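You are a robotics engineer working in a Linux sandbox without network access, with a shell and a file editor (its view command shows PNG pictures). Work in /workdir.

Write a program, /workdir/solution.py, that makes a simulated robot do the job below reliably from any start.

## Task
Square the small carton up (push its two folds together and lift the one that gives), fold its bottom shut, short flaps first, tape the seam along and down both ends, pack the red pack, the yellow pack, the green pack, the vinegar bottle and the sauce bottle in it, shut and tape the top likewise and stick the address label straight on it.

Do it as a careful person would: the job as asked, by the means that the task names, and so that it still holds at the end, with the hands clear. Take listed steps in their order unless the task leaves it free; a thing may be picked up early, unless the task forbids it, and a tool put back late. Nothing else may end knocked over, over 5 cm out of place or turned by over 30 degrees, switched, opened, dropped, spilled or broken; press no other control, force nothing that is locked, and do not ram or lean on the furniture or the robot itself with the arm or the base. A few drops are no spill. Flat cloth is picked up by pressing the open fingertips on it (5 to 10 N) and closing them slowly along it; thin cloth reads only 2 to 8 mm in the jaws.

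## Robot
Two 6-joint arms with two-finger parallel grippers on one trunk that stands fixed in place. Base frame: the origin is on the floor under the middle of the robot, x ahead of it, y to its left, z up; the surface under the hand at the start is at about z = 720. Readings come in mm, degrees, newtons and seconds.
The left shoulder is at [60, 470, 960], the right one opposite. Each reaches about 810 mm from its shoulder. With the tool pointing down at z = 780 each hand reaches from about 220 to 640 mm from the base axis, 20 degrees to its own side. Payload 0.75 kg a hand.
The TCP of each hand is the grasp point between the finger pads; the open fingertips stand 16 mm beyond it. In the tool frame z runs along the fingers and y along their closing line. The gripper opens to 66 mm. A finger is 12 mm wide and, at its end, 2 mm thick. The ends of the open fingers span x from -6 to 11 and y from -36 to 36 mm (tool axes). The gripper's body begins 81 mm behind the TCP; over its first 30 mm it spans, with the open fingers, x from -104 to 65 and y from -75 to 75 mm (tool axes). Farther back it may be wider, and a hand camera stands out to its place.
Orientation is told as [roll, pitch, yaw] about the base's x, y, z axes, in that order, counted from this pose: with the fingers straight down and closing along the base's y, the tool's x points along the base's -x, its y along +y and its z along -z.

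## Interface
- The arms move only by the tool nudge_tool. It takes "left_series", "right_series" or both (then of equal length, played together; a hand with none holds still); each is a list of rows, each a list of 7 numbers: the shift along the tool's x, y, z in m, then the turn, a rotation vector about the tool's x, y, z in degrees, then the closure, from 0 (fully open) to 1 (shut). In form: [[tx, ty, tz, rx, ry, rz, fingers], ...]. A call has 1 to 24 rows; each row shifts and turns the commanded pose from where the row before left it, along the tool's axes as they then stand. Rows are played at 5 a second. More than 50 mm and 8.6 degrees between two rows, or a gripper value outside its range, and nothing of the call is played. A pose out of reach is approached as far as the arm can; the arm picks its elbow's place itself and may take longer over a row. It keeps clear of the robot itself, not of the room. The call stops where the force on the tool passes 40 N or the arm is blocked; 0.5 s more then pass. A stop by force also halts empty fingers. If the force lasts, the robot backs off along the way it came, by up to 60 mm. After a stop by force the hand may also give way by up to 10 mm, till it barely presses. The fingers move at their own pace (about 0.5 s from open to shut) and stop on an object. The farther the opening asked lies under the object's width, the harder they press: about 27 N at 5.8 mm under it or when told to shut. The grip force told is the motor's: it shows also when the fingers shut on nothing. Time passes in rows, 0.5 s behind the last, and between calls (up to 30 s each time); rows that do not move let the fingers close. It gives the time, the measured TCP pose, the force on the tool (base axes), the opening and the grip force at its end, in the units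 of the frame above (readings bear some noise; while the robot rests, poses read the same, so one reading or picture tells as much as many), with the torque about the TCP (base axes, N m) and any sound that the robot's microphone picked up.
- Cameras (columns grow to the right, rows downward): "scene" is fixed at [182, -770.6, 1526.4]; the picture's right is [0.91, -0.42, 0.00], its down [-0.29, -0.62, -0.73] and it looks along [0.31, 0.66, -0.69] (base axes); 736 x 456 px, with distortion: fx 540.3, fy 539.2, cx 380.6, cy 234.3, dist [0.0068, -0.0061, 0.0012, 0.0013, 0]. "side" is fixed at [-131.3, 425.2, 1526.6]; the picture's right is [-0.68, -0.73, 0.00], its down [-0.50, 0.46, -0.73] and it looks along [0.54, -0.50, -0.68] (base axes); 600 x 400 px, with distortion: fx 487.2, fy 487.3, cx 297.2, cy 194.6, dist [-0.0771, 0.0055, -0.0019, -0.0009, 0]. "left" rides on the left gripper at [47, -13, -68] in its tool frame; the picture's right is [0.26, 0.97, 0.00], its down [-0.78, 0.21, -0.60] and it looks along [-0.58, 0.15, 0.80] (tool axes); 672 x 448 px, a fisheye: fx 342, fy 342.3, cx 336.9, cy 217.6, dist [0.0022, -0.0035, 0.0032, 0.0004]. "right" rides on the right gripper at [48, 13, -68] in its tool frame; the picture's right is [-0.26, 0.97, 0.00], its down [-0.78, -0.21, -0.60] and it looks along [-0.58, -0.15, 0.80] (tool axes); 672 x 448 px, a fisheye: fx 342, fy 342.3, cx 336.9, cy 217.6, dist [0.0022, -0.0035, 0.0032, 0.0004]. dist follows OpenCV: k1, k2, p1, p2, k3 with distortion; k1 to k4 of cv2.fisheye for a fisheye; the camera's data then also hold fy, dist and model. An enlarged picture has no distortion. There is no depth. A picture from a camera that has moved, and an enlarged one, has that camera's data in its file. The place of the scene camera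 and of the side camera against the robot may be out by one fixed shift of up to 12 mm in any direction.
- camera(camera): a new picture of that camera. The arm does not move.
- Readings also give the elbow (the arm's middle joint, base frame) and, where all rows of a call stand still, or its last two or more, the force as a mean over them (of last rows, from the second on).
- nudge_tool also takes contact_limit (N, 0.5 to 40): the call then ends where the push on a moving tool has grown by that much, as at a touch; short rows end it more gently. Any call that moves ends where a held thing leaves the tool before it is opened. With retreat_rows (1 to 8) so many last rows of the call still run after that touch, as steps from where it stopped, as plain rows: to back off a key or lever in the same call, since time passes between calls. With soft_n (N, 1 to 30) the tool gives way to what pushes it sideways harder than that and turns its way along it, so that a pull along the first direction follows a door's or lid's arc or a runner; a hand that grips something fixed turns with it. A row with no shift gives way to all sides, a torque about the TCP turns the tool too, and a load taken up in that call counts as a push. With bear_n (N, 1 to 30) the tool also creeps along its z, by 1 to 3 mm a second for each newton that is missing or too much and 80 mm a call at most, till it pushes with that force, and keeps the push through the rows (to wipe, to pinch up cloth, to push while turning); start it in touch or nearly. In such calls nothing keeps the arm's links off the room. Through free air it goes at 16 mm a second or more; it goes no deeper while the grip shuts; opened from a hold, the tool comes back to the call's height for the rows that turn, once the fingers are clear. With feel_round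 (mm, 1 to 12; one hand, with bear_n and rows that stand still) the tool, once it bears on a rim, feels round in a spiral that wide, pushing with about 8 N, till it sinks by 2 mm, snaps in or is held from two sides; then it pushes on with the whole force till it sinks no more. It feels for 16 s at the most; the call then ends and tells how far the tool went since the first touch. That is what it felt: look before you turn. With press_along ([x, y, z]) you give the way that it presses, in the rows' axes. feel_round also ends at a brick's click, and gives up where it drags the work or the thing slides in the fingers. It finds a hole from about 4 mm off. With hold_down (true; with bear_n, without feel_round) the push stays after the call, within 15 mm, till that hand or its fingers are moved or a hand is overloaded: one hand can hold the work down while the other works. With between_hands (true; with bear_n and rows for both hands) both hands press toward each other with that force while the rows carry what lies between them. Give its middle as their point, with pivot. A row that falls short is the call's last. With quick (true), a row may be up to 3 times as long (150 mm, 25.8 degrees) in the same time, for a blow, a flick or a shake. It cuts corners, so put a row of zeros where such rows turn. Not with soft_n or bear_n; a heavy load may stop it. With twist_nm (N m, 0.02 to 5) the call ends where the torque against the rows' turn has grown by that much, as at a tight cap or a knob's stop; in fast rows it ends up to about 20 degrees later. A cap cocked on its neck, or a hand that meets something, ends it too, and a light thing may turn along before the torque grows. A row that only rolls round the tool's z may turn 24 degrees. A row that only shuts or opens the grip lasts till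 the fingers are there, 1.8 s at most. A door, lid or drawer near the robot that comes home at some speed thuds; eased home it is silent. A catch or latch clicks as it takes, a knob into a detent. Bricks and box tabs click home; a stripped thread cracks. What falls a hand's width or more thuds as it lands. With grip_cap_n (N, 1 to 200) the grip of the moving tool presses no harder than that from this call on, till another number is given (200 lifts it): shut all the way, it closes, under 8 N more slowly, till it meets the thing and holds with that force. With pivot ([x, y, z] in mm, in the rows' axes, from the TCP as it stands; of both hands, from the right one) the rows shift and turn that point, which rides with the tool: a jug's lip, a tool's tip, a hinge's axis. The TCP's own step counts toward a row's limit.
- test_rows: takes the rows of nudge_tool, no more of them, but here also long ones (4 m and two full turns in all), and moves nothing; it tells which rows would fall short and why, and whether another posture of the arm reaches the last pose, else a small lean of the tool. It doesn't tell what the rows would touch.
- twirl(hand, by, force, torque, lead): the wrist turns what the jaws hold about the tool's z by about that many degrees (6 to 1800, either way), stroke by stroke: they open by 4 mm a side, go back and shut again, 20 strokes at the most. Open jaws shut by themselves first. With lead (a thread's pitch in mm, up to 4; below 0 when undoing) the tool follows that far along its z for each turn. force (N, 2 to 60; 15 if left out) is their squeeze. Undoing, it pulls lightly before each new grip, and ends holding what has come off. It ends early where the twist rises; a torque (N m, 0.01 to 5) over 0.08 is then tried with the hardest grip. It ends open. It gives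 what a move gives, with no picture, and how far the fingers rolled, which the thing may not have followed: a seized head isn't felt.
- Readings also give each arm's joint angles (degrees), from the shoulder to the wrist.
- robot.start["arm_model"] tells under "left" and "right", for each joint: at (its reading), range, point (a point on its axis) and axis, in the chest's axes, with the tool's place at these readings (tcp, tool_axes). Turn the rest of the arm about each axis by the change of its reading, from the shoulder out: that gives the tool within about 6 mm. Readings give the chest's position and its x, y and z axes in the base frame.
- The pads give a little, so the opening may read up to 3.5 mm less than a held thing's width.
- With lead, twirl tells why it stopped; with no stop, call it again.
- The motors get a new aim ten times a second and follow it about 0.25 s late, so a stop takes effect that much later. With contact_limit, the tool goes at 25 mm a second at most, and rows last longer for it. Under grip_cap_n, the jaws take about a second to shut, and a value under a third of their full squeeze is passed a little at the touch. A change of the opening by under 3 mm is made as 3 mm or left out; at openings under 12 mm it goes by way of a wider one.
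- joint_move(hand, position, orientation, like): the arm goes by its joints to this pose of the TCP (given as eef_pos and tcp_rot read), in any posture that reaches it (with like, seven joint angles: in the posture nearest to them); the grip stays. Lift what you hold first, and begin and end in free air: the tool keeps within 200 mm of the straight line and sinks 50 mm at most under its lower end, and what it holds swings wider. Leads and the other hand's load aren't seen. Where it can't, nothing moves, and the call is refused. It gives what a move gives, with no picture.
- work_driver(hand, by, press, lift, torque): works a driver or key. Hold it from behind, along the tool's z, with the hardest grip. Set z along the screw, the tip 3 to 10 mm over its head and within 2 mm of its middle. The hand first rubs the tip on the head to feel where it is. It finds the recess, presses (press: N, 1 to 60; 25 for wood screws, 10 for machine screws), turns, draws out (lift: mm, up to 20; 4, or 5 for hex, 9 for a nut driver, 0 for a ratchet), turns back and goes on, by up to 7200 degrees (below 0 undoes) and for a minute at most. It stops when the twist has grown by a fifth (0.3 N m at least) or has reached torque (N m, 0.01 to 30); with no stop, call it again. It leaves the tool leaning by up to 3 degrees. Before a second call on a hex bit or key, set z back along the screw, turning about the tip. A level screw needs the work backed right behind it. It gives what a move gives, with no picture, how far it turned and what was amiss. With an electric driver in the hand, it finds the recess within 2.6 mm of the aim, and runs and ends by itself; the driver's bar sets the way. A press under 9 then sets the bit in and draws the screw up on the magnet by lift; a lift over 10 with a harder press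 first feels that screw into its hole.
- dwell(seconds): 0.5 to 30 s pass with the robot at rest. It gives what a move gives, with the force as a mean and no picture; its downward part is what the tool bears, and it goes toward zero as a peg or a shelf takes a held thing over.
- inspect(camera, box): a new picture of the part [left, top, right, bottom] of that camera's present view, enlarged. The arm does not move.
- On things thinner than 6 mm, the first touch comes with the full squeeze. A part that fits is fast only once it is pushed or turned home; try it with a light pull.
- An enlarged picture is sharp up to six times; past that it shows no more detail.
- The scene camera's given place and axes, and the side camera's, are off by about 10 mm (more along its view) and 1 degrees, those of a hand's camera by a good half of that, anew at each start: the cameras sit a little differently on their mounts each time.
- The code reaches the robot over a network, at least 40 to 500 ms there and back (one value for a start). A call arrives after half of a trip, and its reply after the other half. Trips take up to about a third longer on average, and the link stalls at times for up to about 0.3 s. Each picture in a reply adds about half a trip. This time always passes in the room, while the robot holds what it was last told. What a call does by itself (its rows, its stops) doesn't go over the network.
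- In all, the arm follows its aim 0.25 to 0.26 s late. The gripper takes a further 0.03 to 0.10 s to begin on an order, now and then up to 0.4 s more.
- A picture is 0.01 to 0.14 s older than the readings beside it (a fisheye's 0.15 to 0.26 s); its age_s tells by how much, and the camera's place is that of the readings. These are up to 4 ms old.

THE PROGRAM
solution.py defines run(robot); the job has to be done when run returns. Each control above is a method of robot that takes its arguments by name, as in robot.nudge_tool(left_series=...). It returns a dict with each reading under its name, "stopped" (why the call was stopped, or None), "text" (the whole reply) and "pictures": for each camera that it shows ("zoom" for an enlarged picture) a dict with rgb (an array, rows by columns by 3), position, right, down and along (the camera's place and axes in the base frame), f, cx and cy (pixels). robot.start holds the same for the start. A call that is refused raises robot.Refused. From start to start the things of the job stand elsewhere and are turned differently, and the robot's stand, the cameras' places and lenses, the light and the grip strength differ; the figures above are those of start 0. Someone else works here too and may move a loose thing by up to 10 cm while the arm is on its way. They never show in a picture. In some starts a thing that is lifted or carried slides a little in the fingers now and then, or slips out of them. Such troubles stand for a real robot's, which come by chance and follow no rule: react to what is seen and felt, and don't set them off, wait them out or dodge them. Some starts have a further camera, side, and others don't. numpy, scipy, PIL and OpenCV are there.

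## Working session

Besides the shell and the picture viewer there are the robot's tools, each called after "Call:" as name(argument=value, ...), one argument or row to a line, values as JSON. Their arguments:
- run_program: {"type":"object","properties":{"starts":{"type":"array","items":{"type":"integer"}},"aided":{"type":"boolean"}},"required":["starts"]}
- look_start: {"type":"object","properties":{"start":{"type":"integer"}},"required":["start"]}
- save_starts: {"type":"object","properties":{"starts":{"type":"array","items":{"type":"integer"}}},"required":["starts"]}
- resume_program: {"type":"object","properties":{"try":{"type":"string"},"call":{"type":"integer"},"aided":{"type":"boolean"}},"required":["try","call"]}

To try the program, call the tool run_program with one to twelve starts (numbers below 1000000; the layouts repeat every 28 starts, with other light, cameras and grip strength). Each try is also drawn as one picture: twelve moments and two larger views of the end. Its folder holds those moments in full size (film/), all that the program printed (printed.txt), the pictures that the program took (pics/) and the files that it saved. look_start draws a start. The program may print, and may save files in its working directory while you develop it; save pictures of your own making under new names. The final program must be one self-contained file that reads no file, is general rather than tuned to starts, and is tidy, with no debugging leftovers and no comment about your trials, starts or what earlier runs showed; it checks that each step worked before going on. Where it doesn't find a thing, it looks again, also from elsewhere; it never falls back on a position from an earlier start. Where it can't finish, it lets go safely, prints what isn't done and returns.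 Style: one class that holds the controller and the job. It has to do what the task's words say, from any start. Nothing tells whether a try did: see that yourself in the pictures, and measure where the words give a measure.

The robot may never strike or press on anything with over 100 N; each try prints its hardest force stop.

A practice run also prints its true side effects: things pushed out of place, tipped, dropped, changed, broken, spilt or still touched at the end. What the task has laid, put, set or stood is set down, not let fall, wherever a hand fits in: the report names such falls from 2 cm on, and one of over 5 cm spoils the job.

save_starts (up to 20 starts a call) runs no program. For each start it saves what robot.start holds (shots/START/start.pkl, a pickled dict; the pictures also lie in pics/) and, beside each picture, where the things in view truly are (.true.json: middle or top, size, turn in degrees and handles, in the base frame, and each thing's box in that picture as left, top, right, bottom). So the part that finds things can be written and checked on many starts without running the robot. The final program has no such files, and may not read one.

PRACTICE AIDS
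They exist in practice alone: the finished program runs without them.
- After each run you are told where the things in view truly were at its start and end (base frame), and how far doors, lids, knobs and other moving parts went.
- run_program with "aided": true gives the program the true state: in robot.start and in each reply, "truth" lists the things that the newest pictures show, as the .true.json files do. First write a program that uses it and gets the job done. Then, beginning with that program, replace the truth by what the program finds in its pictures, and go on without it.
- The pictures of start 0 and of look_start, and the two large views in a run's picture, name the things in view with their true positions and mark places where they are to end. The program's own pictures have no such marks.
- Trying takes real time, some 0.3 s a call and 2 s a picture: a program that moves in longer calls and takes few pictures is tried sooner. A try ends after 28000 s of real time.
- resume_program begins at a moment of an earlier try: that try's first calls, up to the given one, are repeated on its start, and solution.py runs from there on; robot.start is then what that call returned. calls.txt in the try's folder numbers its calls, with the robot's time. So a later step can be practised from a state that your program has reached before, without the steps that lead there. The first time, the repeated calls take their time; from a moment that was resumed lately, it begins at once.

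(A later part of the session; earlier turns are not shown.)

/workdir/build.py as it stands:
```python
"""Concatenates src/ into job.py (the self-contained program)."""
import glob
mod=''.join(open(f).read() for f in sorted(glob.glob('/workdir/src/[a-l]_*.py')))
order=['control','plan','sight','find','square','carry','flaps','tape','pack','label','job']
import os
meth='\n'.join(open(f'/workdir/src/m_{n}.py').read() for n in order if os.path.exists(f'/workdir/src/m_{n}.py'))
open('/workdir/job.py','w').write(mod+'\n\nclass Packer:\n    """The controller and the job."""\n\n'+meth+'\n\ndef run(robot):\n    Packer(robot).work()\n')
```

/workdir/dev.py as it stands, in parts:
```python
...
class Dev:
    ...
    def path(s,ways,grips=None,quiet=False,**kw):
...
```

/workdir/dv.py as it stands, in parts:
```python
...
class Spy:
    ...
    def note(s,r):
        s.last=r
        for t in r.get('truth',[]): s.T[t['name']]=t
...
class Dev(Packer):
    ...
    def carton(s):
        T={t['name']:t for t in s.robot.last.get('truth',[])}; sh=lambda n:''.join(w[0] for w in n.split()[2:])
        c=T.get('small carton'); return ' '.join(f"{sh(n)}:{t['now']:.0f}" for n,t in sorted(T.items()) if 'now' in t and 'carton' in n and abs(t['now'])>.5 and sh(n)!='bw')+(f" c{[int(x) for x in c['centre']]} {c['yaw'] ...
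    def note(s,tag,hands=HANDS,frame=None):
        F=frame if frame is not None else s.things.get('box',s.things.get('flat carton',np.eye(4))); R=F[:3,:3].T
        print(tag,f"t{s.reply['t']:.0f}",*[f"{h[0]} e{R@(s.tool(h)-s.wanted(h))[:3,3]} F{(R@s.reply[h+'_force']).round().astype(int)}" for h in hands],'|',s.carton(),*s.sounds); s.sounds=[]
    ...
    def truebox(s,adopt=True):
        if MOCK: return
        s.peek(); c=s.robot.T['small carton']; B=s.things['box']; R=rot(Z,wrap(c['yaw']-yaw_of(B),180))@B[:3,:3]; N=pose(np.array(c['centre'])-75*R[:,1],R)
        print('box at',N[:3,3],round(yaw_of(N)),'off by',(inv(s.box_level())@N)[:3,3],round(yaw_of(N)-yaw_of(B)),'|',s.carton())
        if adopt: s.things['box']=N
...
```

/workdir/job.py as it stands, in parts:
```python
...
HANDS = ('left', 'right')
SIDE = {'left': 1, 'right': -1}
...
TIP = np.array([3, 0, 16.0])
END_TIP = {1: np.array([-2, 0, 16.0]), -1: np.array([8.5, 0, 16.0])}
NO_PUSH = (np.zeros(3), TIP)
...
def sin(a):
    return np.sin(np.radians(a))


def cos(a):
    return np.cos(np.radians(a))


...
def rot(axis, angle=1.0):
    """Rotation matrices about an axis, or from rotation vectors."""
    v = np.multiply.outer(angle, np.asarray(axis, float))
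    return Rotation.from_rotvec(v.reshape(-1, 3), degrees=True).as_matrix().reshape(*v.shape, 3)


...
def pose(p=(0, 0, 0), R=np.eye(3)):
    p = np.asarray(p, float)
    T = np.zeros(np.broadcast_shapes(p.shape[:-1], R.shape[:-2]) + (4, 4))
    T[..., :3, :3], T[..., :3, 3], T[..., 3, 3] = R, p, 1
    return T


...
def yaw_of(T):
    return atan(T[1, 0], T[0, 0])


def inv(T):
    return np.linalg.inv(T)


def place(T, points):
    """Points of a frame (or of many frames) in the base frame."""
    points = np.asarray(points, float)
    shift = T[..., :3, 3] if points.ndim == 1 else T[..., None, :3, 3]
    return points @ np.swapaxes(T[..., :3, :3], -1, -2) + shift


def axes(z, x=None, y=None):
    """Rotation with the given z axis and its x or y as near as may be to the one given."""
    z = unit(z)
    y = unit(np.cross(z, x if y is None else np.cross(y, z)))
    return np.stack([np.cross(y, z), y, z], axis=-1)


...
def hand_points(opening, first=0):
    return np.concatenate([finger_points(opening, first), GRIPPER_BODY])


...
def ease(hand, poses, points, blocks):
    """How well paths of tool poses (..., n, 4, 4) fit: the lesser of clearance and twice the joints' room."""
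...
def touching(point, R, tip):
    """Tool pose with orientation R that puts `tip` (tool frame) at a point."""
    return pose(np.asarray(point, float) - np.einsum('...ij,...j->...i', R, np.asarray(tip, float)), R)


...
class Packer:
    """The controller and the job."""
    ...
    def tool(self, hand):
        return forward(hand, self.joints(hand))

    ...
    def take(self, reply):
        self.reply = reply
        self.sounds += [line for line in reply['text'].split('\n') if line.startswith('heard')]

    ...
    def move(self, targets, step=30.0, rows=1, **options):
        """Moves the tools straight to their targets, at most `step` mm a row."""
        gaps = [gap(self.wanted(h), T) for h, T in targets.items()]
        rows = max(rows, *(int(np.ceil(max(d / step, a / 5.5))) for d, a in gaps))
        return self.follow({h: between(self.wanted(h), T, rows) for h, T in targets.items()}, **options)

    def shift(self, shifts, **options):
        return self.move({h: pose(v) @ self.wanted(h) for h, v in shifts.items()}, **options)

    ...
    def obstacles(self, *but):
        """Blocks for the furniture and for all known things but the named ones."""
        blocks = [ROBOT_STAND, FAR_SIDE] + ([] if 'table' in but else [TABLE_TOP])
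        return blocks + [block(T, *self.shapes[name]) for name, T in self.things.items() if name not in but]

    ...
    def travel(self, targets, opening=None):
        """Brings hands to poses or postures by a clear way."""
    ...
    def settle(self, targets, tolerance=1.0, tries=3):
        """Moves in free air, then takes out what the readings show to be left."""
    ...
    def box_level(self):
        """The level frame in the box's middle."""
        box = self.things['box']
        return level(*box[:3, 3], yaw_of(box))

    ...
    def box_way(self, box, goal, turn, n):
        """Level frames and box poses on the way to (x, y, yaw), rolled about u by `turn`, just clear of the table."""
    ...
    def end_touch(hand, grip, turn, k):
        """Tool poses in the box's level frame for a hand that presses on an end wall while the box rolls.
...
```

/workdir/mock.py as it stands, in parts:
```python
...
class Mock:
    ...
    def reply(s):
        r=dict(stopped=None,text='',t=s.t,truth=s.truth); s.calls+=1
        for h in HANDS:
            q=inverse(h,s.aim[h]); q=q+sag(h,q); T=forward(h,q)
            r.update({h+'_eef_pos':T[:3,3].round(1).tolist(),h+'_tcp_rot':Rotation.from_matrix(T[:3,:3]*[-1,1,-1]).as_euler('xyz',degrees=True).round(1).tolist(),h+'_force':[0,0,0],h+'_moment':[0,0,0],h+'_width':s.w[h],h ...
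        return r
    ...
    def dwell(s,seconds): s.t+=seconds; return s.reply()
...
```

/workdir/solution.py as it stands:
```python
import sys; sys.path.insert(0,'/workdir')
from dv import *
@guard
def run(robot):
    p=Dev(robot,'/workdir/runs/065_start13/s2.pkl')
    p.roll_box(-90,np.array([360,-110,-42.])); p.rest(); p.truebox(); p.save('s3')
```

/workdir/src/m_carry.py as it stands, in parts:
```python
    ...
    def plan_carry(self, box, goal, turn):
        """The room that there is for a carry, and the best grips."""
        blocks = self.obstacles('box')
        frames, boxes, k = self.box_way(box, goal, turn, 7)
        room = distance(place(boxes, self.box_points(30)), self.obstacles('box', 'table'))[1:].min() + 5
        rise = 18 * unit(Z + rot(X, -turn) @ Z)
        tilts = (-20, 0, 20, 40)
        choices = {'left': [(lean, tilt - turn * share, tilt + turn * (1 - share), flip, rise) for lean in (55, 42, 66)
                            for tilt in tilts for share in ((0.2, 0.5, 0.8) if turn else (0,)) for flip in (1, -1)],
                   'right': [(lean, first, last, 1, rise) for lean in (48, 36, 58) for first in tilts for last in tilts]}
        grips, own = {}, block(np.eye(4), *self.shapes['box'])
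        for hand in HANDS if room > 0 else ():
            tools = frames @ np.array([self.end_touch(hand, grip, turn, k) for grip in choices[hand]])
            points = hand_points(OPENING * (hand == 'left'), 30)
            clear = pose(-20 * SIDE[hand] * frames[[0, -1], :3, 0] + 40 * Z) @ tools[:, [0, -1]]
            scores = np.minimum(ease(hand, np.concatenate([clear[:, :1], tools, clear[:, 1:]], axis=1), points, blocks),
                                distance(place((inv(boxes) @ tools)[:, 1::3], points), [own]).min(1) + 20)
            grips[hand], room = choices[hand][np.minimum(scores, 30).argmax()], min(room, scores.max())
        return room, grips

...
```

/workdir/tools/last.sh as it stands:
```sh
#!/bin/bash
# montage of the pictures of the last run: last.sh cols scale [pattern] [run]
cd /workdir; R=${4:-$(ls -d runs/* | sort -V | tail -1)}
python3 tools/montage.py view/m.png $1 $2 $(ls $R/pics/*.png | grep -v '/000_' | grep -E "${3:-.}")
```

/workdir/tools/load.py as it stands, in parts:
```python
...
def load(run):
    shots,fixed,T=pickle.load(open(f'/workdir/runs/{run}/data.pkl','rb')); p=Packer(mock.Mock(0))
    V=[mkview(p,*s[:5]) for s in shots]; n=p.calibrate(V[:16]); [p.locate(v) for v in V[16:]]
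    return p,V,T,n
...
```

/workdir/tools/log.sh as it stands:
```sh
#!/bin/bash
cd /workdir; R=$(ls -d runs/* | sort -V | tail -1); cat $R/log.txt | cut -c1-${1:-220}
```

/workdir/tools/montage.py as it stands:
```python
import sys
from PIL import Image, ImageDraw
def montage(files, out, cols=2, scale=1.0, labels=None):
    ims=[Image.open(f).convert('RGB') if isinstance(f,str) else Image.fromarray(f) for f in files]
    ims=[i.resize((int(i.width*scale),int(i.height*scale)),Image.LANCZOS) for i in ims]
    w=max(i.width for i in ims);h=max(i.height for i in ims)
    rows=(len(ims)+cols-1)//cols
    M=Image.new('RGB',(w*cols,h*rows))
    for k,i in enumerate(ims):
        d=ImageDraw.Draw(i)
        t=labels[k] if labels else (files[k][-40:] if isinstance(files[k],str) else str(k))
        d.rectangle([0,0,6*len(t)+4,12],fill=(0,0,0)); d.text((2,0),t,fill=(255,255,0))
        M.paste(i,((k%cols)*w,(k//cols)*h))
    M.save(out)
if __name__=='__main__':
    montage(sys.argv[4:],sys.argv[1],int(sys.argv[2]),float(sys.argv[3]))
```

```bash
cd /workdir; bash tools/log.sh 170; bash tools/last.sh 3 0.8 side
```

```text
carry [ 360. -110.  -42.] -90 27 [(42, -2.0, -92.0, 1), (36, -20, 0, 1)]
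squeezed t127 l e[-1.7  2.7  4.1] F[-16  -2   0] r e[0.2 0.5 3.2] F[18 -1 -4] | lw:89 rw:89 c[391, -97, 722] -90 0
lifted t129 l e[-2.5  7.5  2. ] F[-14   4   0] r e[-0.2  0.9  2. ] F[14  3  0] | lw:89 rw:89 c[390, -99, 724] -90 1
2 t130 l e[ 11.4 -13.2   2.1] F[-1  1 -3] r e[-24.5  -9.5   3.8] F[ 1  1 -4] | lw:52 rw:52 c[375, -77, 784] -91 25
6 t132 l e[ 8.2 -7.5  2.2] F[ 4  3 -2] r e[-31.2  -8.1   4.2] F[ 2 -4 -1] | lw:51 rw:51 c[373, -74, 805] -93 30
10 t133 l e[6.4 1.7 2.4] F[ 3  3 -2] r e[-35.7  -4.8   3.6] F[ 2 -5 -1] | lw:50 rw:50 c[373, -70, 817] -90 34
14 t135 l e[ 6.6 10.1  3.5] F[-1  1  2] r e[-38.2  -0.8   4.1] F[ 1 -6 -1] | lw:48 rtf:1 rw:48 c[368, -68, 821] -83 35
18 t136 l e[10.1 16.3  2.6] F[-1  0  1] r e[-39.9   2.4   4.4] F[ 0 -5  0] | lw:45 rtf:1 rw:45 c[358, -73, 814] -75 36
22 t138 l e[15.  24.6  0.6] F[-1  1  2] r e[-40.3   9.2   4.5] F[ 1 -2  0] | lw:43 rtf:1 rw:43 c[345, -82, 799] -63 36
down t140 l e[-8.2 -4.4 30.8] F[-5 -5 -2] r e[-32.5  -1.9 -24.1] F[ 3 -1  1] | lw:42 rtf:3 rw:42 c[336, -90, 790] -61 37
box at [406.3 -44.8 722. ] -51 off by [  -9.2   79.4 -142. ] -9 | lbf:1 rw:78 c[348, -92, 722] -51 0
SAVED s3 call 100 t 153
```

View /workdir/view/m.png

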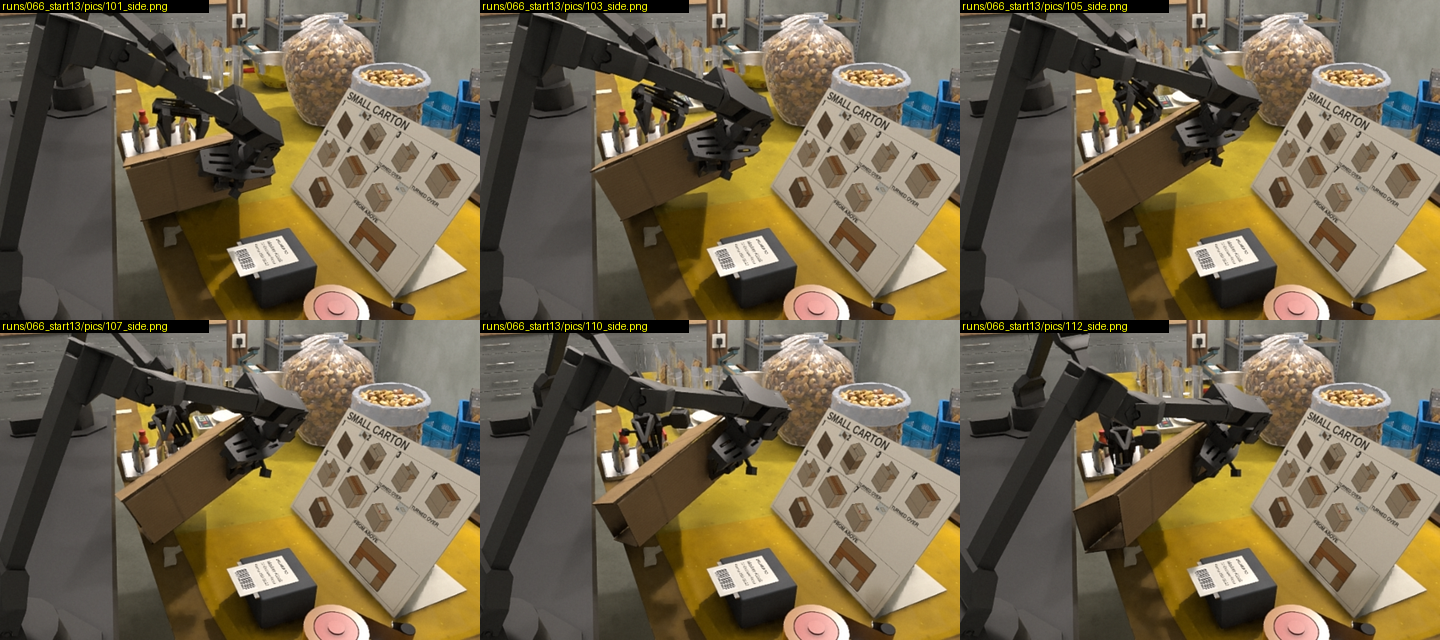

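```bash
cd /workdir; for r in 031 032 033 034 035 038; do echo == $r; grep -n "tumble" runs/${r}_start*/solution.py | cut -c1-200; done; grep -vn xxxx runs/035_start13/log.txt | cut -c1-175 | sed -n '1,34p'
```

```text
== 031
== 032
5:    tumble(d,[403,-83,799.],-88,[380,-70],-50,862)
== 033
== 034
== 035
5:    tumble(d,[403,-83,799.],-88,[385,-50],-40,861,F=18,lr=55,dr=(0,40),off=(0,20))
== 038
5:    tumble(d,[403,-83,799.],-88,[370,-40],-80,861,F=16,lr=55,dr=(0,20),off=(0,15))
1:left margin 31.701367450593125 [ 39.   13.2 110.9 -97.3 -29.6  53.4] [ 52.8  12.9 140.1 -25.3 -53.8  84.8]
2:t117 l p[396.7  71.5 970.8] e[ 0.6 -0.4  7.8] er[-0.5 -0.9  0.5] F[-0.1 -1.   1.6] w0.0 g24 q[ 39  12 111 -97 -29  53]
3:right margin 11.270704308720383 [  11.    10.1  113.7   63.4   64.8 -115. ] [  17.    52.5   51.6   62.6   91.4 -152.2]
4:t120 r p[ 409.9 -236.   961.8] e[ 1.5  2.  -1.5] er[-0.2  0.2  0.5] F[ 4.1  1.1 -1. ] w66.0 g0 q[  11   11  113   63   65 -115]
5:t122 l p[396.   74.2 823.2] e[-0.1  2.3  0.2] er[0.4 0.3 0.2] F[-3.1  1.1  2.7] w65.3 g0 q[ 39  32 115 -61 -34  11]
6:t122 r p[ 406.9 -238.1  820.6] e[-1.5 -0.1 -2.7] er[0.2 0.2 0.1] F[-2.6 -0.3  0.8] w0.0 g24 q[  11   30  118   76   57 -141]
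7:t124 l p[397.   47.6 823.3] e[-0.   0.7  0.3] er[ 0.  -0.2  0.2] F[-3.1  3.8  2.1] w65.3 g0 q[ 42  34 111 -59 -32  12]
8:t124 r p[ 410.4 -212.8  824.1] e[2.9 0.2 0.8] er[ 0.1 -0.1  0. ] F[-2.6 -2.1  2.4] w0.0 g24 q[  15   30  116   78   55 -139]
9:t125 l p[398.9  46.5 823.7] e[ 1.9 -0.4  0.7] er[-0.5  0.6  0.7] F[-1.5 17.3  1.9] w65.7 g1 q[ 42  34 110 -60 -32  13]
10:t125 r p[ 409.7 -211.   825.2] e[2.2 2.  1.9] er[ 0.3 -0.   0.1] F[ -3.4 -16.9   1. ] w0.0 g24 q[  15   30  116   79   55 -139]
11:     bw:91.2 lbf:-0.0 ltf:-0.0 lw:88.8 rbf:-0.0 rtf:-0.0 rw:88.8 [([404.0, -79.0, 722.0], -89.0, 0)]
12:t128 l p[377.1  77.9 923.5] e[-1.9 -2.  -0.5] er[ 0.  -0.3 -0.7] F[ 4.3 12.  -3.2] w65.7 g0 q[ 40  15 117 -82 -29  36]
13:t128 r p[ 389.4 -179.2  925.5] e[-0.1  0.8  1.2] er[0.1 0.1 0.1] F[ -0.3 -16.3  -4.2] w0.0 g24 q[  21   14  117   71   55 -119]
14:t133 l p[317.   68.4 896.3] e[0. 0. 0.] er[0. 0. 0.] F[-0.6  1.4 -3.6] w65.3 g0 q[ 46  19 130 -45 -44  83]
15:t133 r p[ 485.8 -140.1  903.1] e[0. 0. 0.] er[0. 0. 0.] F[ 6.2  1.9 -1.3] w0.0 g24 q[  19   44   74   63   79 -153]
16:   STOP stopped in row 22 (right hand): the arm was blocked (hand on something outside); the commanded pose is now the measured one
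17:     bw:94.2 fbf:0.9 lbf:-0.0 ltf:-0.0 lw:85.8 rbf:-0.0 rtf:-0.0 rw:85.8 [([350.0, -87.0, 864.0], -41.0, 89)]
```

```bash
cd /workdir; cat > solution.py <<'E'
import sys; sys.path.insert(0,'/workdir')
from dv import *
@guard
def run(robot):
    p=Dev(robot,'/workdir/runs/065_start13/s2.pkl'); first=True
    for ll,lr,fl in ((55,55,1),(62,48,1),(48,55,1),(42,55,1),(55,42,1),(35,55,1),(55,55,-1)):
        L=p.box_level(); u=L[:3,0]; rise=np.array([0,0,12.]); G={'left':(ll,10,10,fl,rise),'right':(lr,0,0,1,rise)}
        at=lambda out=0,up=0:{h:pose(up*Z-out*SIDE[h]*u)@L@p.end_touch(h,G[h],0,np.zeros(1))[0] for h in HANDS}
        sq=lambda f:{h:(SIDE[h]*f*u,END_TIP[G[h][3]]) for h in HANDS}
        try:
            if first or fl<0: p.travel(at(20,40),opening={'left':66,'right':0}); first=False
            p.move(at(20),free=True); p.settle(at(8),tolerance=2); p.move(at(),rows=3,push=sq(2)); p.move(at(),rows=4,push=sq(15)); print(ll,lr,fl); p.note('sq',frame=L)
            p.move(at(0,25),rows=5); p.note('up',frame=L); p.take(p.robot.dwell(seconds=2)); p.note('wait',frame=L); p.move(at(0,0),rows=5); p.move(at(),rows=4,push=sq(0)); p.move(at(20),step=7); p.truebox()
        except Trouble as e: print(e)
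E
```

```text
(no output)
```

Call:
resume_program(
  try="065_start13",
  call=72,
  aided=true,
)

```text
start 13: the program ran to its end; ended at 240 s after 87 calls; force stops 0; side effects: sampler back is still touched; mini yellow is still touched; picture: runs/067_start13/film.png
truly, at the start (base frame, mm): small carton middle [396.0, 50.0, 722.0], turned -91.0 degrees; red pack middle [400.0, 326.0, 782.0], turned 91.0 degrees; small carton inside top [334.0, 52.0, 798.0], turned -91.0 degrees; yellow pack middle [325.0, 320.0, 782.0], turned 94.0 degrees; green pack middle [250.0, 314.0, 782.0], turned 97.0 degrees; vinegar bottle middle [363.0, 418.0, 772.0], turned 94.0 degrees; sauce bottle middle [273.0, 411.0, 772.0], turned 94.0 degrees; address label middle [442.0, -327.0, 795.0], turned -86.0 degrees; small carton front bottom flap middle [289.0, 53.0, 722.0], turned to 0.0 degrees (shut 90.0, open 0.0); small carton left bottom flap middle [294.0, 88.0, 728.0], turned to 0.0 degrees (shut 90.0, open 0.0); small carton back bottom flap middle [286.0, -97.0, 731.0], turned to 0.0 degrees (shut 90.0, open 0.0); small carton left wall middle [396.0, 85.0, 728.0], turned to 2.0 degrees (shut 90.0, open 0.0); small carton back wall middle [392.0, -100.0, 731.0], turned to 178.0 degrees (shut 90.0, open 0.0); small carton right bottom flap middle [289.0, -132.0, 724.0], turned to -0.0 degrees (shut 90.0, open 0.0); sampler tray middle [322.0, 360.0, 727.0], turned 94.0 degrees; small carton right wall middle [391.0, -135.0, 724.0], turned to 2.0 degrees (shut 90.0, open 0.0)
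truly, at the end (base frame, mm): small carton middle [387.0, 22.0, 722.0], turned -81.0 degrees; red pack middle [400.0, 326.0, 782.0], turned 91.0 degrees; small carton inside top [325.0, 13.0, 798.0], turned -81.0 degrees; yellow pack middle [313.0, 325.0, 782.0], turned 67.0 degrees; green pack middle [250.0, 314.0, 782.0], turned 97.0 degrees; vinegar bottle middle [363.0, 418.0, 772.0], turned 94.0 degrees; sauce bottle middle [273.0, 411.0, 772.0], turned 94.0 degrees; address label middle [442.0, -327.0, 795.0], turned -86.0 degrees; small carton back wall middle [407.0, -106.0, 801.0], turned to 149.9 degrees (shut 90.0, open 0.0); small carton right wall middle [414.0, -152.0, 760.0], turned to 30.1 degrees (shut 90.0, open 0.0); small carton left wall middle [379.0, 68.0, 763.0], turned to 30.1 degrees (shut 90.0, open 0.0); small carton back top flap middle [512.0, -89.0, 801.0], turned to 0.0 degrees (shut 90.0, open 0.0); small carton back bottom flap middle [302.0, -122.0, 801.0], turned to -0.0 degrees (shut 90.0, open 0.0); small carton right top flap middle [515.0, -135.0, 760.0], turned to -0.0 degrees (shut 90.0, open 0.0); small carton right bottom flap middle [313.0, -167.0, 760.0], turned to -0.0 degrees (shut 90.0, open 0.0); small carton left top flap middle [481.0, 84.0, 763.0], turned to 0.0 degrees (shut 90.0, open 0.0)
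truly, parts that move: small carton front bottom flap turns from 90 (shut) to 0 (open) degrees: 0 at the start, 0 to 0 on the way, 0 at the end; small carton left bottom flap turns from 90 (shut) to 0 (open) degrees: 0 at the start, 0 to 0 on the way, 0 at the end; small carton back bottom flap turns from 90 (shut) to 0 (open) degrees: 0 at the start, 0 to 0 on the way, -0 at the end; small carton left wall turns from 90 (shut) to 0 (open) degrees: 2 at the start, 2 to 91.6 on the way, 30.1 at the end; small carton back wall turns from 90 (shut) to 0 (open) degrees: 178 at the start, 88.4 to 178 on the way, 149.9 at the end; small carton right bottom flap turns from 90 (shut) to 0 (open) degrees: -0 at the start, -0 to -0 on the way, -0 at the end; small carton right wall turns from 90 (shut) to 0 (open) degrees: 2 at the start, 2 to 91.6 on the way, 30.1 at the end; small carton right top flap turns from 90 (shut) to 0 (open) degrees: -0 at the start, -0 to -0 on the way, -0 at the end
```

```bash
cd /workdir; bash tools/log.sh 150 | grep -v "^box"
```

```text
55 55 1
sq t131 l e[-0.8  1.4  0.9] F[-16  -1   2] r e[1.1 2.7 1.1] F[15 -3  2] | lw:89 rw:89 c[393, -98, 722] -91 0
up t133 l e[-1.8 -2.1 -3.2] F[-10   3  -4] r e[ 0.5 -1.4  0.8] F[11  4 -3] | lw:89 rw:89 c[387, -98, 745] -91 1
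wait t135 l e[-1.9 -2.7 -3.4] F[-11   3  -6] r e[-0.  -2.2  0.8] F[12  3 -4] | lw:88 rw:88 c[386, -97, 745] -91 1
62 48 1
sq t145 l e[-0.2  1.5  1.4] F[-16  -1   2] r e[ 1.4  2.5 -0.1] F[16 -2  1] | lw:87 rw:87 c[396, -91, 722] -91 0
up t147 l e[ 20.8 -23.    2.9] F[ 2  4 -4] r e[-19.8 -12.8   3.6] F[ 1  0 -4] | lw:49 rw:49 c[376, -75, 781] -98 23
wait t150 l e[ 20.6 -23.3   3.1] F[ 1  3 -4] r e[-19.7 -12.5   4.5] F[ 1  1 -4] | lw:49 rw:49 c[376, -75, 781] -98 23
48 55 1
sq t159 l e[0.5 0.6 0.9] F[-17  -3   4] r e[2.4 3.9 0.3] F[16 -4  0] | lw:84 rw:84 c[396, -58, 722] -87 0
up t161 l e[-0.1 -1.3 -5.6] F[-13   0  -5] r e[1.8 1.1 1.6] F[13  4 -3] | lw:82 rw:82 c[392, -57, 744] -88 2
wait t164 l e[ 0.5 -1.2 -4.5] F[-15   0  -4] r e[1.9 0.2 1.6] F[14  3 -3] | lw:82 rw:82 c[392, -57, 745] -88 2
42 55 1
sq t173 l e[0.1 0.  0.3] F[-18  -2   4] r e[2.2 2.6 0.4] F[18 -5  5] | lw:86 rw:86 c[400, -52, 722] -88 0
up t174 l e[-0.2 -1.6 -4.3] F[-14   1  -2] r e[ 1.8  0.2 -1.8] F[13  4 -4] | lw:86 rw:86 c[397, -53, 743] -88 1
wait t177 l e[ 0.5 -1.4 -3. ] F[-15   0  -3] r e[ 2.2 -0.2 -1.9] F[15  3 -3] | lw:86 rw:86 c[397, -52, 744] -88 0
55 42 1
sq t187 l e[ 0.6 -0.2 -0. ] F[-18  -3   4] r e[2.8 4.1 0.3] F[18 -2  1] | lw:87 rw:87 c[401, -49, 722] -88 0
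up t188 l e[ 18.6 -22.    2.5] F[ 1  3 -3] r e[-23.7 -13.6   4. ] F[ 0  0 -4] | lw:48 rw:48 c[383, -30, 783] -95 24
wait t191 l e[ 18.5 -22.2   2.8] F[ 1  3 -4] r e[-23.9 -13.3   5. ] F[ 2  0 -4] | lw:48 rw:48 c[383, -30, 784] -95 24
35 55 1
sq t202 l e[-1.1  0.9 -0.8] F[-17  -1   1] r e[0.9 2.3 0.7] F[15  0  1] | lw:85 rw:85 c[394, -20, 722] -84 0
up t203 l e[ 18.  -18.9   4.1] F[ 0  0 -3] r e[-25.3 -20.5   2.9] F[-1  2 -4] | lw:48 rw:48 c[372, -6, 779] -85 23
wait t206 l e[ 18.7 -18.8   5.2] F[-1  1 -3] r e[-25.3 -20.8   3.3] F[ 1  3 -3] | lw:48 rw:48 c[373, -2, 767] -86 24
55 55 -1
sq t231 l e[ 16.  -14.4   5.2] F[-1 -2  0] r e[-32.3 -19.8   5.5] F[ 0 -2  2] | lw:32 rw:32 c[385, 23, 722] -82 0
up t233 l e[ 15.8 -16.9   6.4] F[ 1  2 -3] r e[-32.  -21.6   5.5] F[-2  4 -3] | lw:45 rw:45 c[385, 23, 722] -82 0
wait t235 l e[ 15.7 -17.    6.6] F[ 1  3 -3] r e[-31.9 -22.4   5.9] F[-1  3 -3] | lw:45 rw:45 c[385, 23, 722] -82 0
```

```bash
cd /workdir
python - <<'E'
def sub(f,a,b):
    s=open(f).read(); assert a in s,(f,a); open(f,'w').write(s.replace(a,b))
sub('/workdir/src/m_carry.py',"for lean in (55, 42, 66)","for lean in (62, 70, 55)")
sub('/workdir/src/m_carry.py',"for lean in (48, 36, 58) for first in tilts for last in tilts]","for lean in (62, 68) for first in tilts for last in tilts]")
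sub('/workdir/src/m_carry.py',"tilts = (-20, 0, 20, 40)","tilts = (0, 20, -20, 40, 60)")
sub('/workdir/src/m_carry.py',"            grips[hand], room =","            self.dbg[hand]=round(scores.max())\n            grips[hand], room =")
sub('/workdir/src/m_carry.py',"        grips, own =","        self.dbg={'box':round(room)}\n        grips, own =")
E
python build.py; cat > /tmp/t3.py <<'E'
import sys; sys.path.insert(0,'/workdir'); sys.path.insert(0,'/workdir/tools')
from dv import *; import mock, layout
S=pickle.load(open('/workdir/cal/sleeves.pkl','rb'))
for s in range(0,28):
    p=Packer(mock.Mock(s)); p.things=S[s]; b=p.things['box']; t=time.time(); o=[]
    for g in ((360,-110,-42),(370,-130,-60),(*b[:2,3],yaw_of(b))): p.plan_carry(b,g,-90); o.append(list(p.dbg.values()))
    print(s,b[:2,3].round(),round(yaw_of(b)),*o,round(time.time()-t,1))
E
python /tmp/t3.py
```

```text
0 [ 387. -210.] -87 [30, 18, 6] [30, 34, 6] [30, 30, 6] 0.3
1 [ 397. -113.] -101 [17, 28, 25] [17, 44, 25] [17, 34, 30] 0.3
2 [ 426. -180.] -86 [14, 24, 35] [14, 44, 35] [14, 32, 35] 0.3
3 [ 402. -144.] -95 [47, 28, 8] [47, 41, 15] [47, 30, 15] 0.4
4 [ 349. -167.] -92 [10, 26, 22] [15, 46, 22] [15, 40, 22] 0.4
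5 [ 439. -172.] -83 [19, 21, 5] [19, 31, 5] [18, 30, 5] 0.4
6 [ 483. -138.] -79 [54, 22, 2] [69, 40, 2] [50, 32, 2] 0.3
7 [ 429. -128.] -64 [47, 15, -5] [47, 25, -5] [47, 23, -5] 0.4
8 [ 454. -200.] -73 [5, 11, 7] [30, 0, 7] [57, 9, 7] 0.3
9 [410. -81.] -101 [29, 28, 17] [24, 41, 24] [31, 13, 25] 0.3
10 [ 365. -173.] -90 [13, 26, 32] [13, 46, 32] [13, 39, 44] 0.3
11 [ 399. -163.] -93 [27, 28, 8] [27, 44, 9] [27, 35, 9] 0.4
12 [ 460. -211.] -68 [50, 20, -5] [53, 10, -5] [53, 24, -5] 0.4
13 [ 393. -100.] -91 [34, 25, 3] [31, 44, 3] [51, 40, 3] 0.3
14 [371. -89.] -109 [18, 28, 30] [18, 44, 30] [14, 21, 30] 0.3
15 [ 522. -136.] -66 [15, 22, 9] [15, 24, 9] [-3] 0.3
16 [ 491. -145.] -83 [16, 28, 12] [16, 41, 20] [14, 31, 20] 0.3
17 [ 363. -104.] -95 [22, 25, 25] [22, 44, 25] [24, 42, 30] 0.3
18 [ 463. -185.] -85 [54, 25, -5] [60, 40, -5] [59, 28, -5] 0.3
19 [ 335. -183.] -89 [-6] [1, 39, 24] [4, 39, 32] 0.2
20 [ 502. -123.] -83 [54, 28, 22] [54, 41, 22] [36, 16, 22] 0.3
21 [ 366. -237.] -93 [26, 24, 28] [33, 25, 29] [31, 10, 46] 0.3
22 [ 383. -226.] -83 [28, 10, 33] [33, 7, 33] [41, 11, 35] 0.3
23 [ 432. -248.] -67 [37, 7, -2] [37, 20, -2] [37, 8, -2] 0.3
24 [ 365. -119.] -95 [27, 28, 25] [27, 41, 25] [26, 39, 39] 0.3
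25 [360. -55.] -90 [2, 21, 10] [-4] [31, 42, 18] 0.3
26 [ 379. -232.] -81 [22, 7, 8] [28, 21, 15] [34, 26, 15] 0.4
27 [ 424. -162.] -90 [31, 28, 26] [31, 43, 29] [31, 33, 35] 0.4
```

```bash
cd /workdir; cat > /tmp/t3.py <<'E'
import sys; sys.path.insert(0,'/workdir'); sys.path.insert(0,'/workdir/tools')
from dv import *; import mock, layout
S=pickle.load(open('/workdir/cal/sleeves.pkl','rb'))
def pinch(g,flip,tilt=0): # box frame: bottom = -z, back wall = -y
    return pose((0,-75,-143+18),rot(X,-tilt)@axes(Z*cos(g)+X*sin(g),y=Y*flip))
for s in range(0,28):
    p=Packer(mock.Mock(s)); p.things=S[s]; b=p.things['box']; t=time.time(); o=[]
    fr,B,k=p.box_way(b,(360,-110,-42),-90,7)
    for tilt in (0,12):
      for h in HANDS:
        opts=[(g,f) for g in(0,-20,20,-35,35,-50,50) for f in(1,-1)]
        T=np.array([np.concatenate([[B[0]@pinch(*a,tilt)@pose(-40*Z)],B@pinch(*a,tilt)]) for a in opts])
        e=ease(h,T,hand_points(30),p.obstacles('box')); o.append((round(e.max()),*opts[e.argmax()]))
    print(s,b[:2,3].round(),round(yaw_of(b)),*o)
E
python /tmp/t3.py
```

```text
0 [ 387. -210.] -87 (-26, 50, 1) (-1, -50, -1) (-18, 50, 1) (-198, 0, 1)
1 [ 397. -113.] -101 (5, 50, 1) (-16, 35, 1) (-3, 50, 1) (-198, 0, 1)
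2 [ 426. -180.] -86 (5, 50, 1) (5, -50, -1) (-2, 50, 1) (-198, 0, 1)
3 [ 402. -144.] -95 (3, 50, 1) (-1, 50, 1) (-11, 50, 1) (-198, 0, 1)
4 [ 349. -167.] -92 (-39, 50, 1) (-3, -20, 1) (-24, 50, 1) (-198, 0, 1)
5 [ 439. -172.] -83 (5, 50, 1) (5, -50, -1) (8, 50, 1) (-198, 0, 1)
6 [ 483. -138.] -79 (5, 50, 1) (28, -50, -1) (27, 50, -1) (-198, 0, 1)
7 [ 429. -128.] -64 (-3, 50, 1) (46, -50, -1) (-9, 50, 1) (-198, 0, 1)
8 [ 454. -200.] -73 (-198, 0, 1) (26, -50, -1) (-198, 0, 1) (-198, 0, 1)
9 [410. -81.] -101 (5, 50, 1) (-13, 35, 1) (9, 50, -1) (-198, 0, 1)
10 [ 365. -173.] -90 (-39, 50, 1) (-23, -20, 1) (-22, 50, 1) (-198, 0, 1)
11 [ 399. -163.] -93 (-4, 50, 1) (-4, 50, 1) (-15, 50, 1) (-198, 0, 1)
12 [ 460. -211.] -68 (-198, 0, 1) (46, -50, -1) (-198, 0, 1) (-198, 0, 1)
13 [ 393. -100.] -91 (-1, 35, 1) (-4, 50, 1) (-4, 35, 1) (-198, 0, 1)
14 [371. -89.] -109 (-6, 35, 1) (-1, 20, 1) (-15, 35, -1) (-198, 0, 1)
15 [ 522. -136.] -66 (-19, 50, 1) (43, -35, -1) (-9, 50, 1) (-198, 0, 1)
16 [ 491. -145.] -83 (5, 50, 1) (21, -50, -1) (29, 50, -1) (-198, 0, 1)
17 [ 363. -104.] -95 (0, 35, 1) (-17, 50, 1) (-3, 35, 1) (-198, 0, 1)
18 [ 463. -185.] -85 (5, 50, -1) (5, 0, 1) (20, 50, -1) (-198, 0, 1)
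19 [ 335. -183.] -89 (-39, 50, 1) (-13, -20, 1) (-27, 50, 1) (-198, 0, 1)
20 [ 502. -123.] -83 (5, 50, 1) (28, -50, -1) (30, 50, -1) (-198, 0, 1)
21 [ 366. -237.] -93 (-37, 50, 1) (-27, -20, 1) (-1, 50, 1) (-198, 0, 1)
22 [ 383. -226.] -83 (-4, 50, 1) (-12, -50, -1) (-20, 50, 1) (-198, 0, 1)
23 [ 432. -248.] -67 (-198, 0, 1) (33, -50, -1) (-198, 0, 1) (-198, 0, 1)
24 [ 365. -119.] -95 (-2, 35, 1) (-12, 50, 1) (-5, 35, 1) (-198, 0, 1)
25 [360. -55.] -90 (-39, 35, 1) (-29, 50, 1) (-22, 50, 1) (-198, 0, 1)
26 [ 379. -232.] -81 (-16, 50, 1) (-11, -50, -1) (-7, 50, 1) (-198, 0, 1)
27 [ 424. -162.] -90 (5, 50, 1) (5, 50, 1) (2, 50, 1) (-198, 0, 1)
```

```bash
cd /workdir; cat > solution.py <<'E'
import sys; sys.path.insert(0,'/workdir')
from dv import *
@guard
def run(robot):
    p=Dev(robot,'/workdir/runs/065_start13/s1.pkl'); F=p.things['flat carton']
    T=F@touching((-130,0,9),axes(-Z+X*.3,y=Y),TIP); p.travel({'left':pose(50*Z)@T}); p.move({'left':T},rows=4,push={'left':(-20*Z,TIP)})
    for op in (0,12):
      for flip in (1,-1):
        out=[]
        for lean in (28,36,42,48,55,62):
            # wall normal is Z here; hand stands at `lean` degrees over the surface, pointing -u
            R=axes(-Z*sin(lean)-X*cos(lean),x=Z*flip); tip=END_TIP[flip]
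            at=lambda w,up:F@touching((120,w,12+up),R,tip)
            if ease('right',np.array([[at(0,0)]]),hand_points(op,30),p.obstacles('flat carton'))[0]<3: out.append(f'{lean}:-'); continue
            try:
                if not out or out[-1][-1]=='-': p.shift({'right':60*Z}); p.travel({'right':at(0,40)},opening={'right':op})
                p.move({'right':at(0,8)},free=True); p.move({'right':at(0,0)},rows=4,push={'right':(-10*Z,tip)})
                a=place(inv(F)@p.tool('right'),tip); f0=np.array(p.reply['right_force'])
                p.move({'right':at(-22,0)},rows=6); b=place(inv(F)@p.tool('right'),tip); f1=np.array(p.reply['right_force'])
                out.append(f'{lean}: moved {(a-b)[1]:.0f} F {(f1-f0)@F[:3,1]:.0f}/{f1[2]:.0f}')
                p.move({'right':at(-22,15)},rows=3,push={'right':NO_PUSH})
            except Trouble as e: out.append(f'{lean}:x-')
        print(op,flip,*out,sep=' | ')
E
```

```text
(no output)
```

Call:
resume_program(
  try="065_start13",
  call=33,
)

```text
start 13: the program ran to its end; ended at 90 s after 32 calls; force stops 0; side effects: sampler left is still touched; picture: runs/068_start13/film.png
truly, at the start (base frame, mm): small carton middle [396.0, 50.0, 722.0], turned -91.0 degrees; red pack middle [400.0, 326.0, 782.0], turned 91.0 degrees; small carton inside top [334.0, 52.0, 798.0], turned -91.0 degrees; yellow pack middle [325.0, 320.0, 782.0], turned 94.0 degrees; green pack middle [250.0, 314.0, 782.0], turned 97.0 degrees; vinegar bottle middle [363.0, 418.0, 772.0], turned 94.0 degrees; sauce bottle middle [273.0, 411.0, 772.0], turned 94.0 degrees; address label middle [442.0, -327.0, 795.0], turned -86.0 degrees; small carton front bottom flap middle [289.0, 53.0, 722.0],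 turned to 0.0 degrees (shut 90.0, open 0.0); small carton left bottom flap middle [294.0, 88.0, 728.0], turned to 0.0 degrees (shut 90.0, open 0.0); small carton back bottom flap middle [286.0, -97.0, 731.0], turned to 0.0 degrees (shut 90.0, open 0.0); small carton left wall middle [396.0, 85.0, 728.0], turned to 2.0 degrees (shut 90.0, open 0.0); small carton back wall middle [392.0, -100.0, 731.0], turned to 178.0 degrees (shut 90.0, open 0.0); small carton right bottom flap middle [289.0, -132.0, 724.0], turned to -0.0 degrees (shut 90.0, open 0.0); sampler tray middle [322.0, 360.0, 727.0], turned 94.0 degrees; small carton right wall middle [391.0, -135.0, 724.0], turned to 2.0 degrees (shut 90.0, open 0.0)
truly, at the end (base frame, mm): small carton middle [399.0, 46.0, 722.0], turned -92.0 degrees; red pack middle [400.0, 326.0, 782.0], turned 91.0 degrees; small carton inside top [336.0, 48.0, 798.0], turned -92.0 degrees; yellow pack middle [325.0, 320.0, 782.0], turned 94.0 degrees; green pack middle [250.0, 314.0, 782.0], turned 97.0 degrees; vinegar bottle middle [363.0, 418.0, 772.0], turned 94.0 degrees; sauce bottle middle [273.0, 411.0, 772.0], turned 94.0 degrees; address label middle [442.0, -327.0, 795.0], turned -86.0 degrees; small carton left wall middle [400.0, 81.0, 728.0], turned to 2.0 degrees (shut 90.0, open 0.0); small carton right wall middle [391.0, -140.0, 724.0], turned to 2.0 degrees (shut 90.0, open 0.0); small carton back wall middle [392.0, -104.0, 731.0], turned to 178.0 degrees (shut 90.0, open 0.0); small carton right bottom flap middle [289.0, -135.0, 724.0], turned to -0.0 degrees (shut 90.0, open 0.0); small carton left bottom flap middle [298.0, 85.0, 728.0], turned to 0.0 degrees (shut 90.0, open 0.0); small carton back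 bottom flap middle [286.0, -100.0, 731.0], turned to 0.0 degrees (shut 90.0, open 0.0); small carton left top flap middle [502.0, 76.0, 728.0], turned to 0.0 degrees (shut 90.0, open 0.0); small carton front bottom flap middle [292.0, 50.0, 722.0], turned to 0.1 degrees (shut 90.0, open 0.0)
truly, parts that move: small carton front bottom flap turns from 90 (shut) to 0 (open) degrees: 0 at the start, 0 to 0.1 on the way, 0.1 at the end; small carton left bottom flap turns from 90 (shut) to 0 (open) degrees: 0 at the start, 0 to 0 on the way, 0 at the end; small carton back bottom flap turns from 90 (shut) to 0 (open) degrees: 0 at the start, 0 to 0 on the way, 0 at the end; small carton left wall turns from 90 (shut) to 0 (open) degrees: 2 at the start, 2 to 2 on the way, 2 at the end; small carton back wall turns from 90 (shut) to 0 (open) degrees: 178 at the start, 178 to 178 on the way, 178 at the end; small carton right bottom flap turns from 90 (shut) to 0 (open) degrees: -0 at the start, -0 to -0 on the way, -0 at the end; small carton right wall turns from 90 (shut) to 0 (open) degrees: 2 at the start, 2 to 2 on the way, 2 at the end; small carton back top flap turns from 90 (shut) to 0 (open) degrees: 0 at the start, 0 to 0 on the way, 0 at the end
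```

```bash
cd /workdir; bash tools/log.sh 250
```

```text
0 | 1 | 28:- | 36:- | 42:- | 48:- | 55:- | 62:-
0 | -1 | 28:- | 36:- | 42:- | 48: moved 16 F 13/2 | 55: moved 16 F 10/3 | 62: moved 16 F 9/2
12 | 1 | 28:- | 36:- | 42:- | 48:- | 55:- | 62:-
12 | -1 | 28:- | 36:- | 42:- | 48: moved 16 F 11/4 | 55: moved 14 F 14/3 | 62: moved 16 F 9/2
```

```bash
cd /workdir; cat > solution.py <<'E'
import sys; sys.path.insert(0,'/workdir')
from dv import *
@guard
def run(robot):
    p=Dev(robot,'/workdir/runs/065_start13/s2.pkl'); first=True
    for ll,lr,op,dz in ((62,62,10,6),(62,62,10,-6),(62,62,0,6),(62,62,0,-6),(55,55,10,6),(55,55,10,-6),(55,48,10,0),(55,55,0,6),(55,55,0,-6)):
        L=p.box_level(); u=L[:3,0]; G={'left':(ll,10,10,1,np.array([0,0,36.])),'right':(lr,0,0,1,np.array([0,0,36.+dz]))}
        at=lambda out=0,up=0:{h:pose(up*Z-out*SIDE[h]*u)@L@p.end_touch(h,G[h],0,np.zeros(1))[0] for h in HANDS}
        sq=lambda f:{h:(SIDE[h]*f*u,END_TIP[G[h][3]]) for h in HANDS}
        if first: p.travel(at(20,40),opening={'left':66,'right':0}); first=False
        p.move(at(20),free=True,rows=4,opening={'right':op}); p.settle(at(8),tolerance=2); p.move(at(),rows=3,push=sq(2)); p.move(at(),rows=4,push=sq(15)); print(ll,lr,op,dz,p.carton(),end=' ')
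        p.move(at(0,25),rows=5); p.take(p.robot.dwell(seconds=2)); p.note('wait',frame=L); p.move(at(0,0),rows=5); p.move(at(),rows=4,push=sq(0)); p.move(at(20),step=7); p.truebox()
        if p.robot.T['small carton right wall']['now']<75: break
E
```

```text
(no output)
```

Call:
resume_program(
  try="065_start13",
  call=72,
  aided=true,
)

```text
start 13: the program ran to its end; ended at 152 s after 24 calls; force stops 0; side effects: none; picture: runs/069_start13/film.png
truly, at the start (base frame, mm): small carton middle [396.0, 50.0, 722.0], turned -91.0 degrees; red pack middle [400.0, 326.0, 782.0], turned 91.0 degrees; small carton inside top [334.0, 52.0, 798.0], turned -91.0 degrees; yellow pack middle [325.0, 320.0, 782.0], turned 94.0 degrees; green pack middle [250.0, 314.0, 782.0], turned 97.0 degrees; vinegar bottle middle [363.0, 418.0, 772.0], turned 94.0 degrees; sauce bottle middle [273.0, 411.0, 772.0], turned 94.0 degrees; address label middle [442.0, -327.0, 795.0], turned -86.0 degrees; small carton front bottom flap middle [289.0, 53.0, 722.0], turned to 0.0 degrees (shut 90.0, open 0.0); small carton left bottom flap middle [294.0, 88.0, 728.0], turned to 0.0 degrees (shut 90.0, open 0.0); small carton back bottom flap middle [286.0, -97.0, 731.0], turned to 0.0 degrees (shut 90.0, open 0.0); small carton left wall middle [396.0, 85.0, 728.0], turned to 2.0 degrees (shut 90.0, open 0.0); small carton back wall middle [392.0, -100.0, 731.0], turned to 178.0 degrees (shut 90.0, open 0.0); small carton right bottom flap middle [289.0, -132.0, 724.0], turned to -0.0 degrees (shut 90.0, open 0.0); sampler tray middle [322.0, 360.0, 727.0], turned 94.0 degrees; small carton right wall middle [391.0, -135.0, 724.0], turned to 2.0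 degrees (shut 90.0, open 0.0)
truly, at the end (base frame, mm): small carton middle [394.0, -63.0, 722.0], turned -87.0 degrees; red pack middle [400.0, 326.0, 782.0], turned 91.0 degrees; small carton inside top [332.0, -66.0, 798.0], turned -87.0 degrees; yellow pack middle [325.0, 320.0, 782.0], turned 94.0 degrees; green pack middle [250.0, 314.0, 782.0], turned 97.0 degrees; vinegar bottle middle [363.0, 418.0, 772.0], turned 94.0 degrees; sauce bottle middle [273.0, 411.0, 772.0], turned 94.0 degrees; address label middle [442.0, -327.0, 795.0], turned -86.0 degrees; small carton left wall middle [390.0, 20.0, 793.0], turned to 66.9 degrees (shut 90.0, open 0.0); small carton right wall middle [401.0, -204.0, 792.0], turned to 66.9 degrees (shut 90.0, open 0.0); small carton left top flap middle [492.0, 25.0, 793.0], turned to 0.0 degrees (shut 90.0, open 0.0); small carton right bottom flap middle [299.0, -209.0, 792.0], turned to -0.0 degrees (shut 90.0, open 0.0); small carton left bottom flap middle [288.0, 15.0, 793.0], turned to 0.0 degrees (shut 90.0, open 0.0); label feeder middle [468.0, -325.0, 757.0], turned -86.0 degrees; small carton right top flap middle [503.0, -198.0, 792.0], turned to -0.0 degrees (shut 90.0, open 0.0); small carton back wall middle [397.0, -121.0, 864.0], turned to 113.1 degrees (shut 90.0, open 0.0)
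truly, parts that move: small carton front bottom flap turns from 90 (shut) to 0 (open) degrees: 0 at the start, 0 to 0 on the way, 0 at the end; small carton left bottom flap turns from 90 (shut) to 0 (open) degrees: 0 at the start, 0 to 0 on the way, 0 at the end; small carton back bottom flap turns from 90 (shut) to 0 (open) degrees: 0 at the start, 0 to 0 on the way, 0 at the end; small carton left wall turns from 90 (shut) to 0 (open) degrees: 2 at the start, 2 to 93.8 on the way, 66.9 at the end; small carton back wall turns from 90 (shut) to 0 (open) degrees: 178 at the start, 86.2 to 178 on the way, 113.1 at the end; small carton right bottom flap turns from 90 (shut) to 0 (open) degrees: -0 at the start, -0 to -0 on the way, -0 at the end; small carton right wall turns from 90 (shut) to 0 (open) degrees: 2 at the start, 2 to 93.8 on the way, 66.9 at the end; small carton right top flap turns from 90 (shut) to 0 (open) degrees: -0 at the start, -0 to -0 on the way, -0 at the end
```

```bash
cd /workdir; bash tools/log.sh 200 | grep -v "^box"
```

```text
62 62 10 6 lw:90 rw:90 c[393, -99, 722] -90 0 wait t134 l e[-2.6 -0.6 -6.4] F[-10   5  -6] r e[-1.  -2.8  3.3] F[12  3 -3] | lw:90 rw:90 c[388, -102, 745] -91 2
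62 62 10 -6 lw:87 rw:87 c[396, -102, 722] -91 0 wait t148 l e[ 1.5 -4.1 -4.4] F[-10   4  -5] r e[ 0.8 -1.5  1.5] F[12  4 -4] | lw:72 rw:72 c[392, -77, 749] -90 2
```

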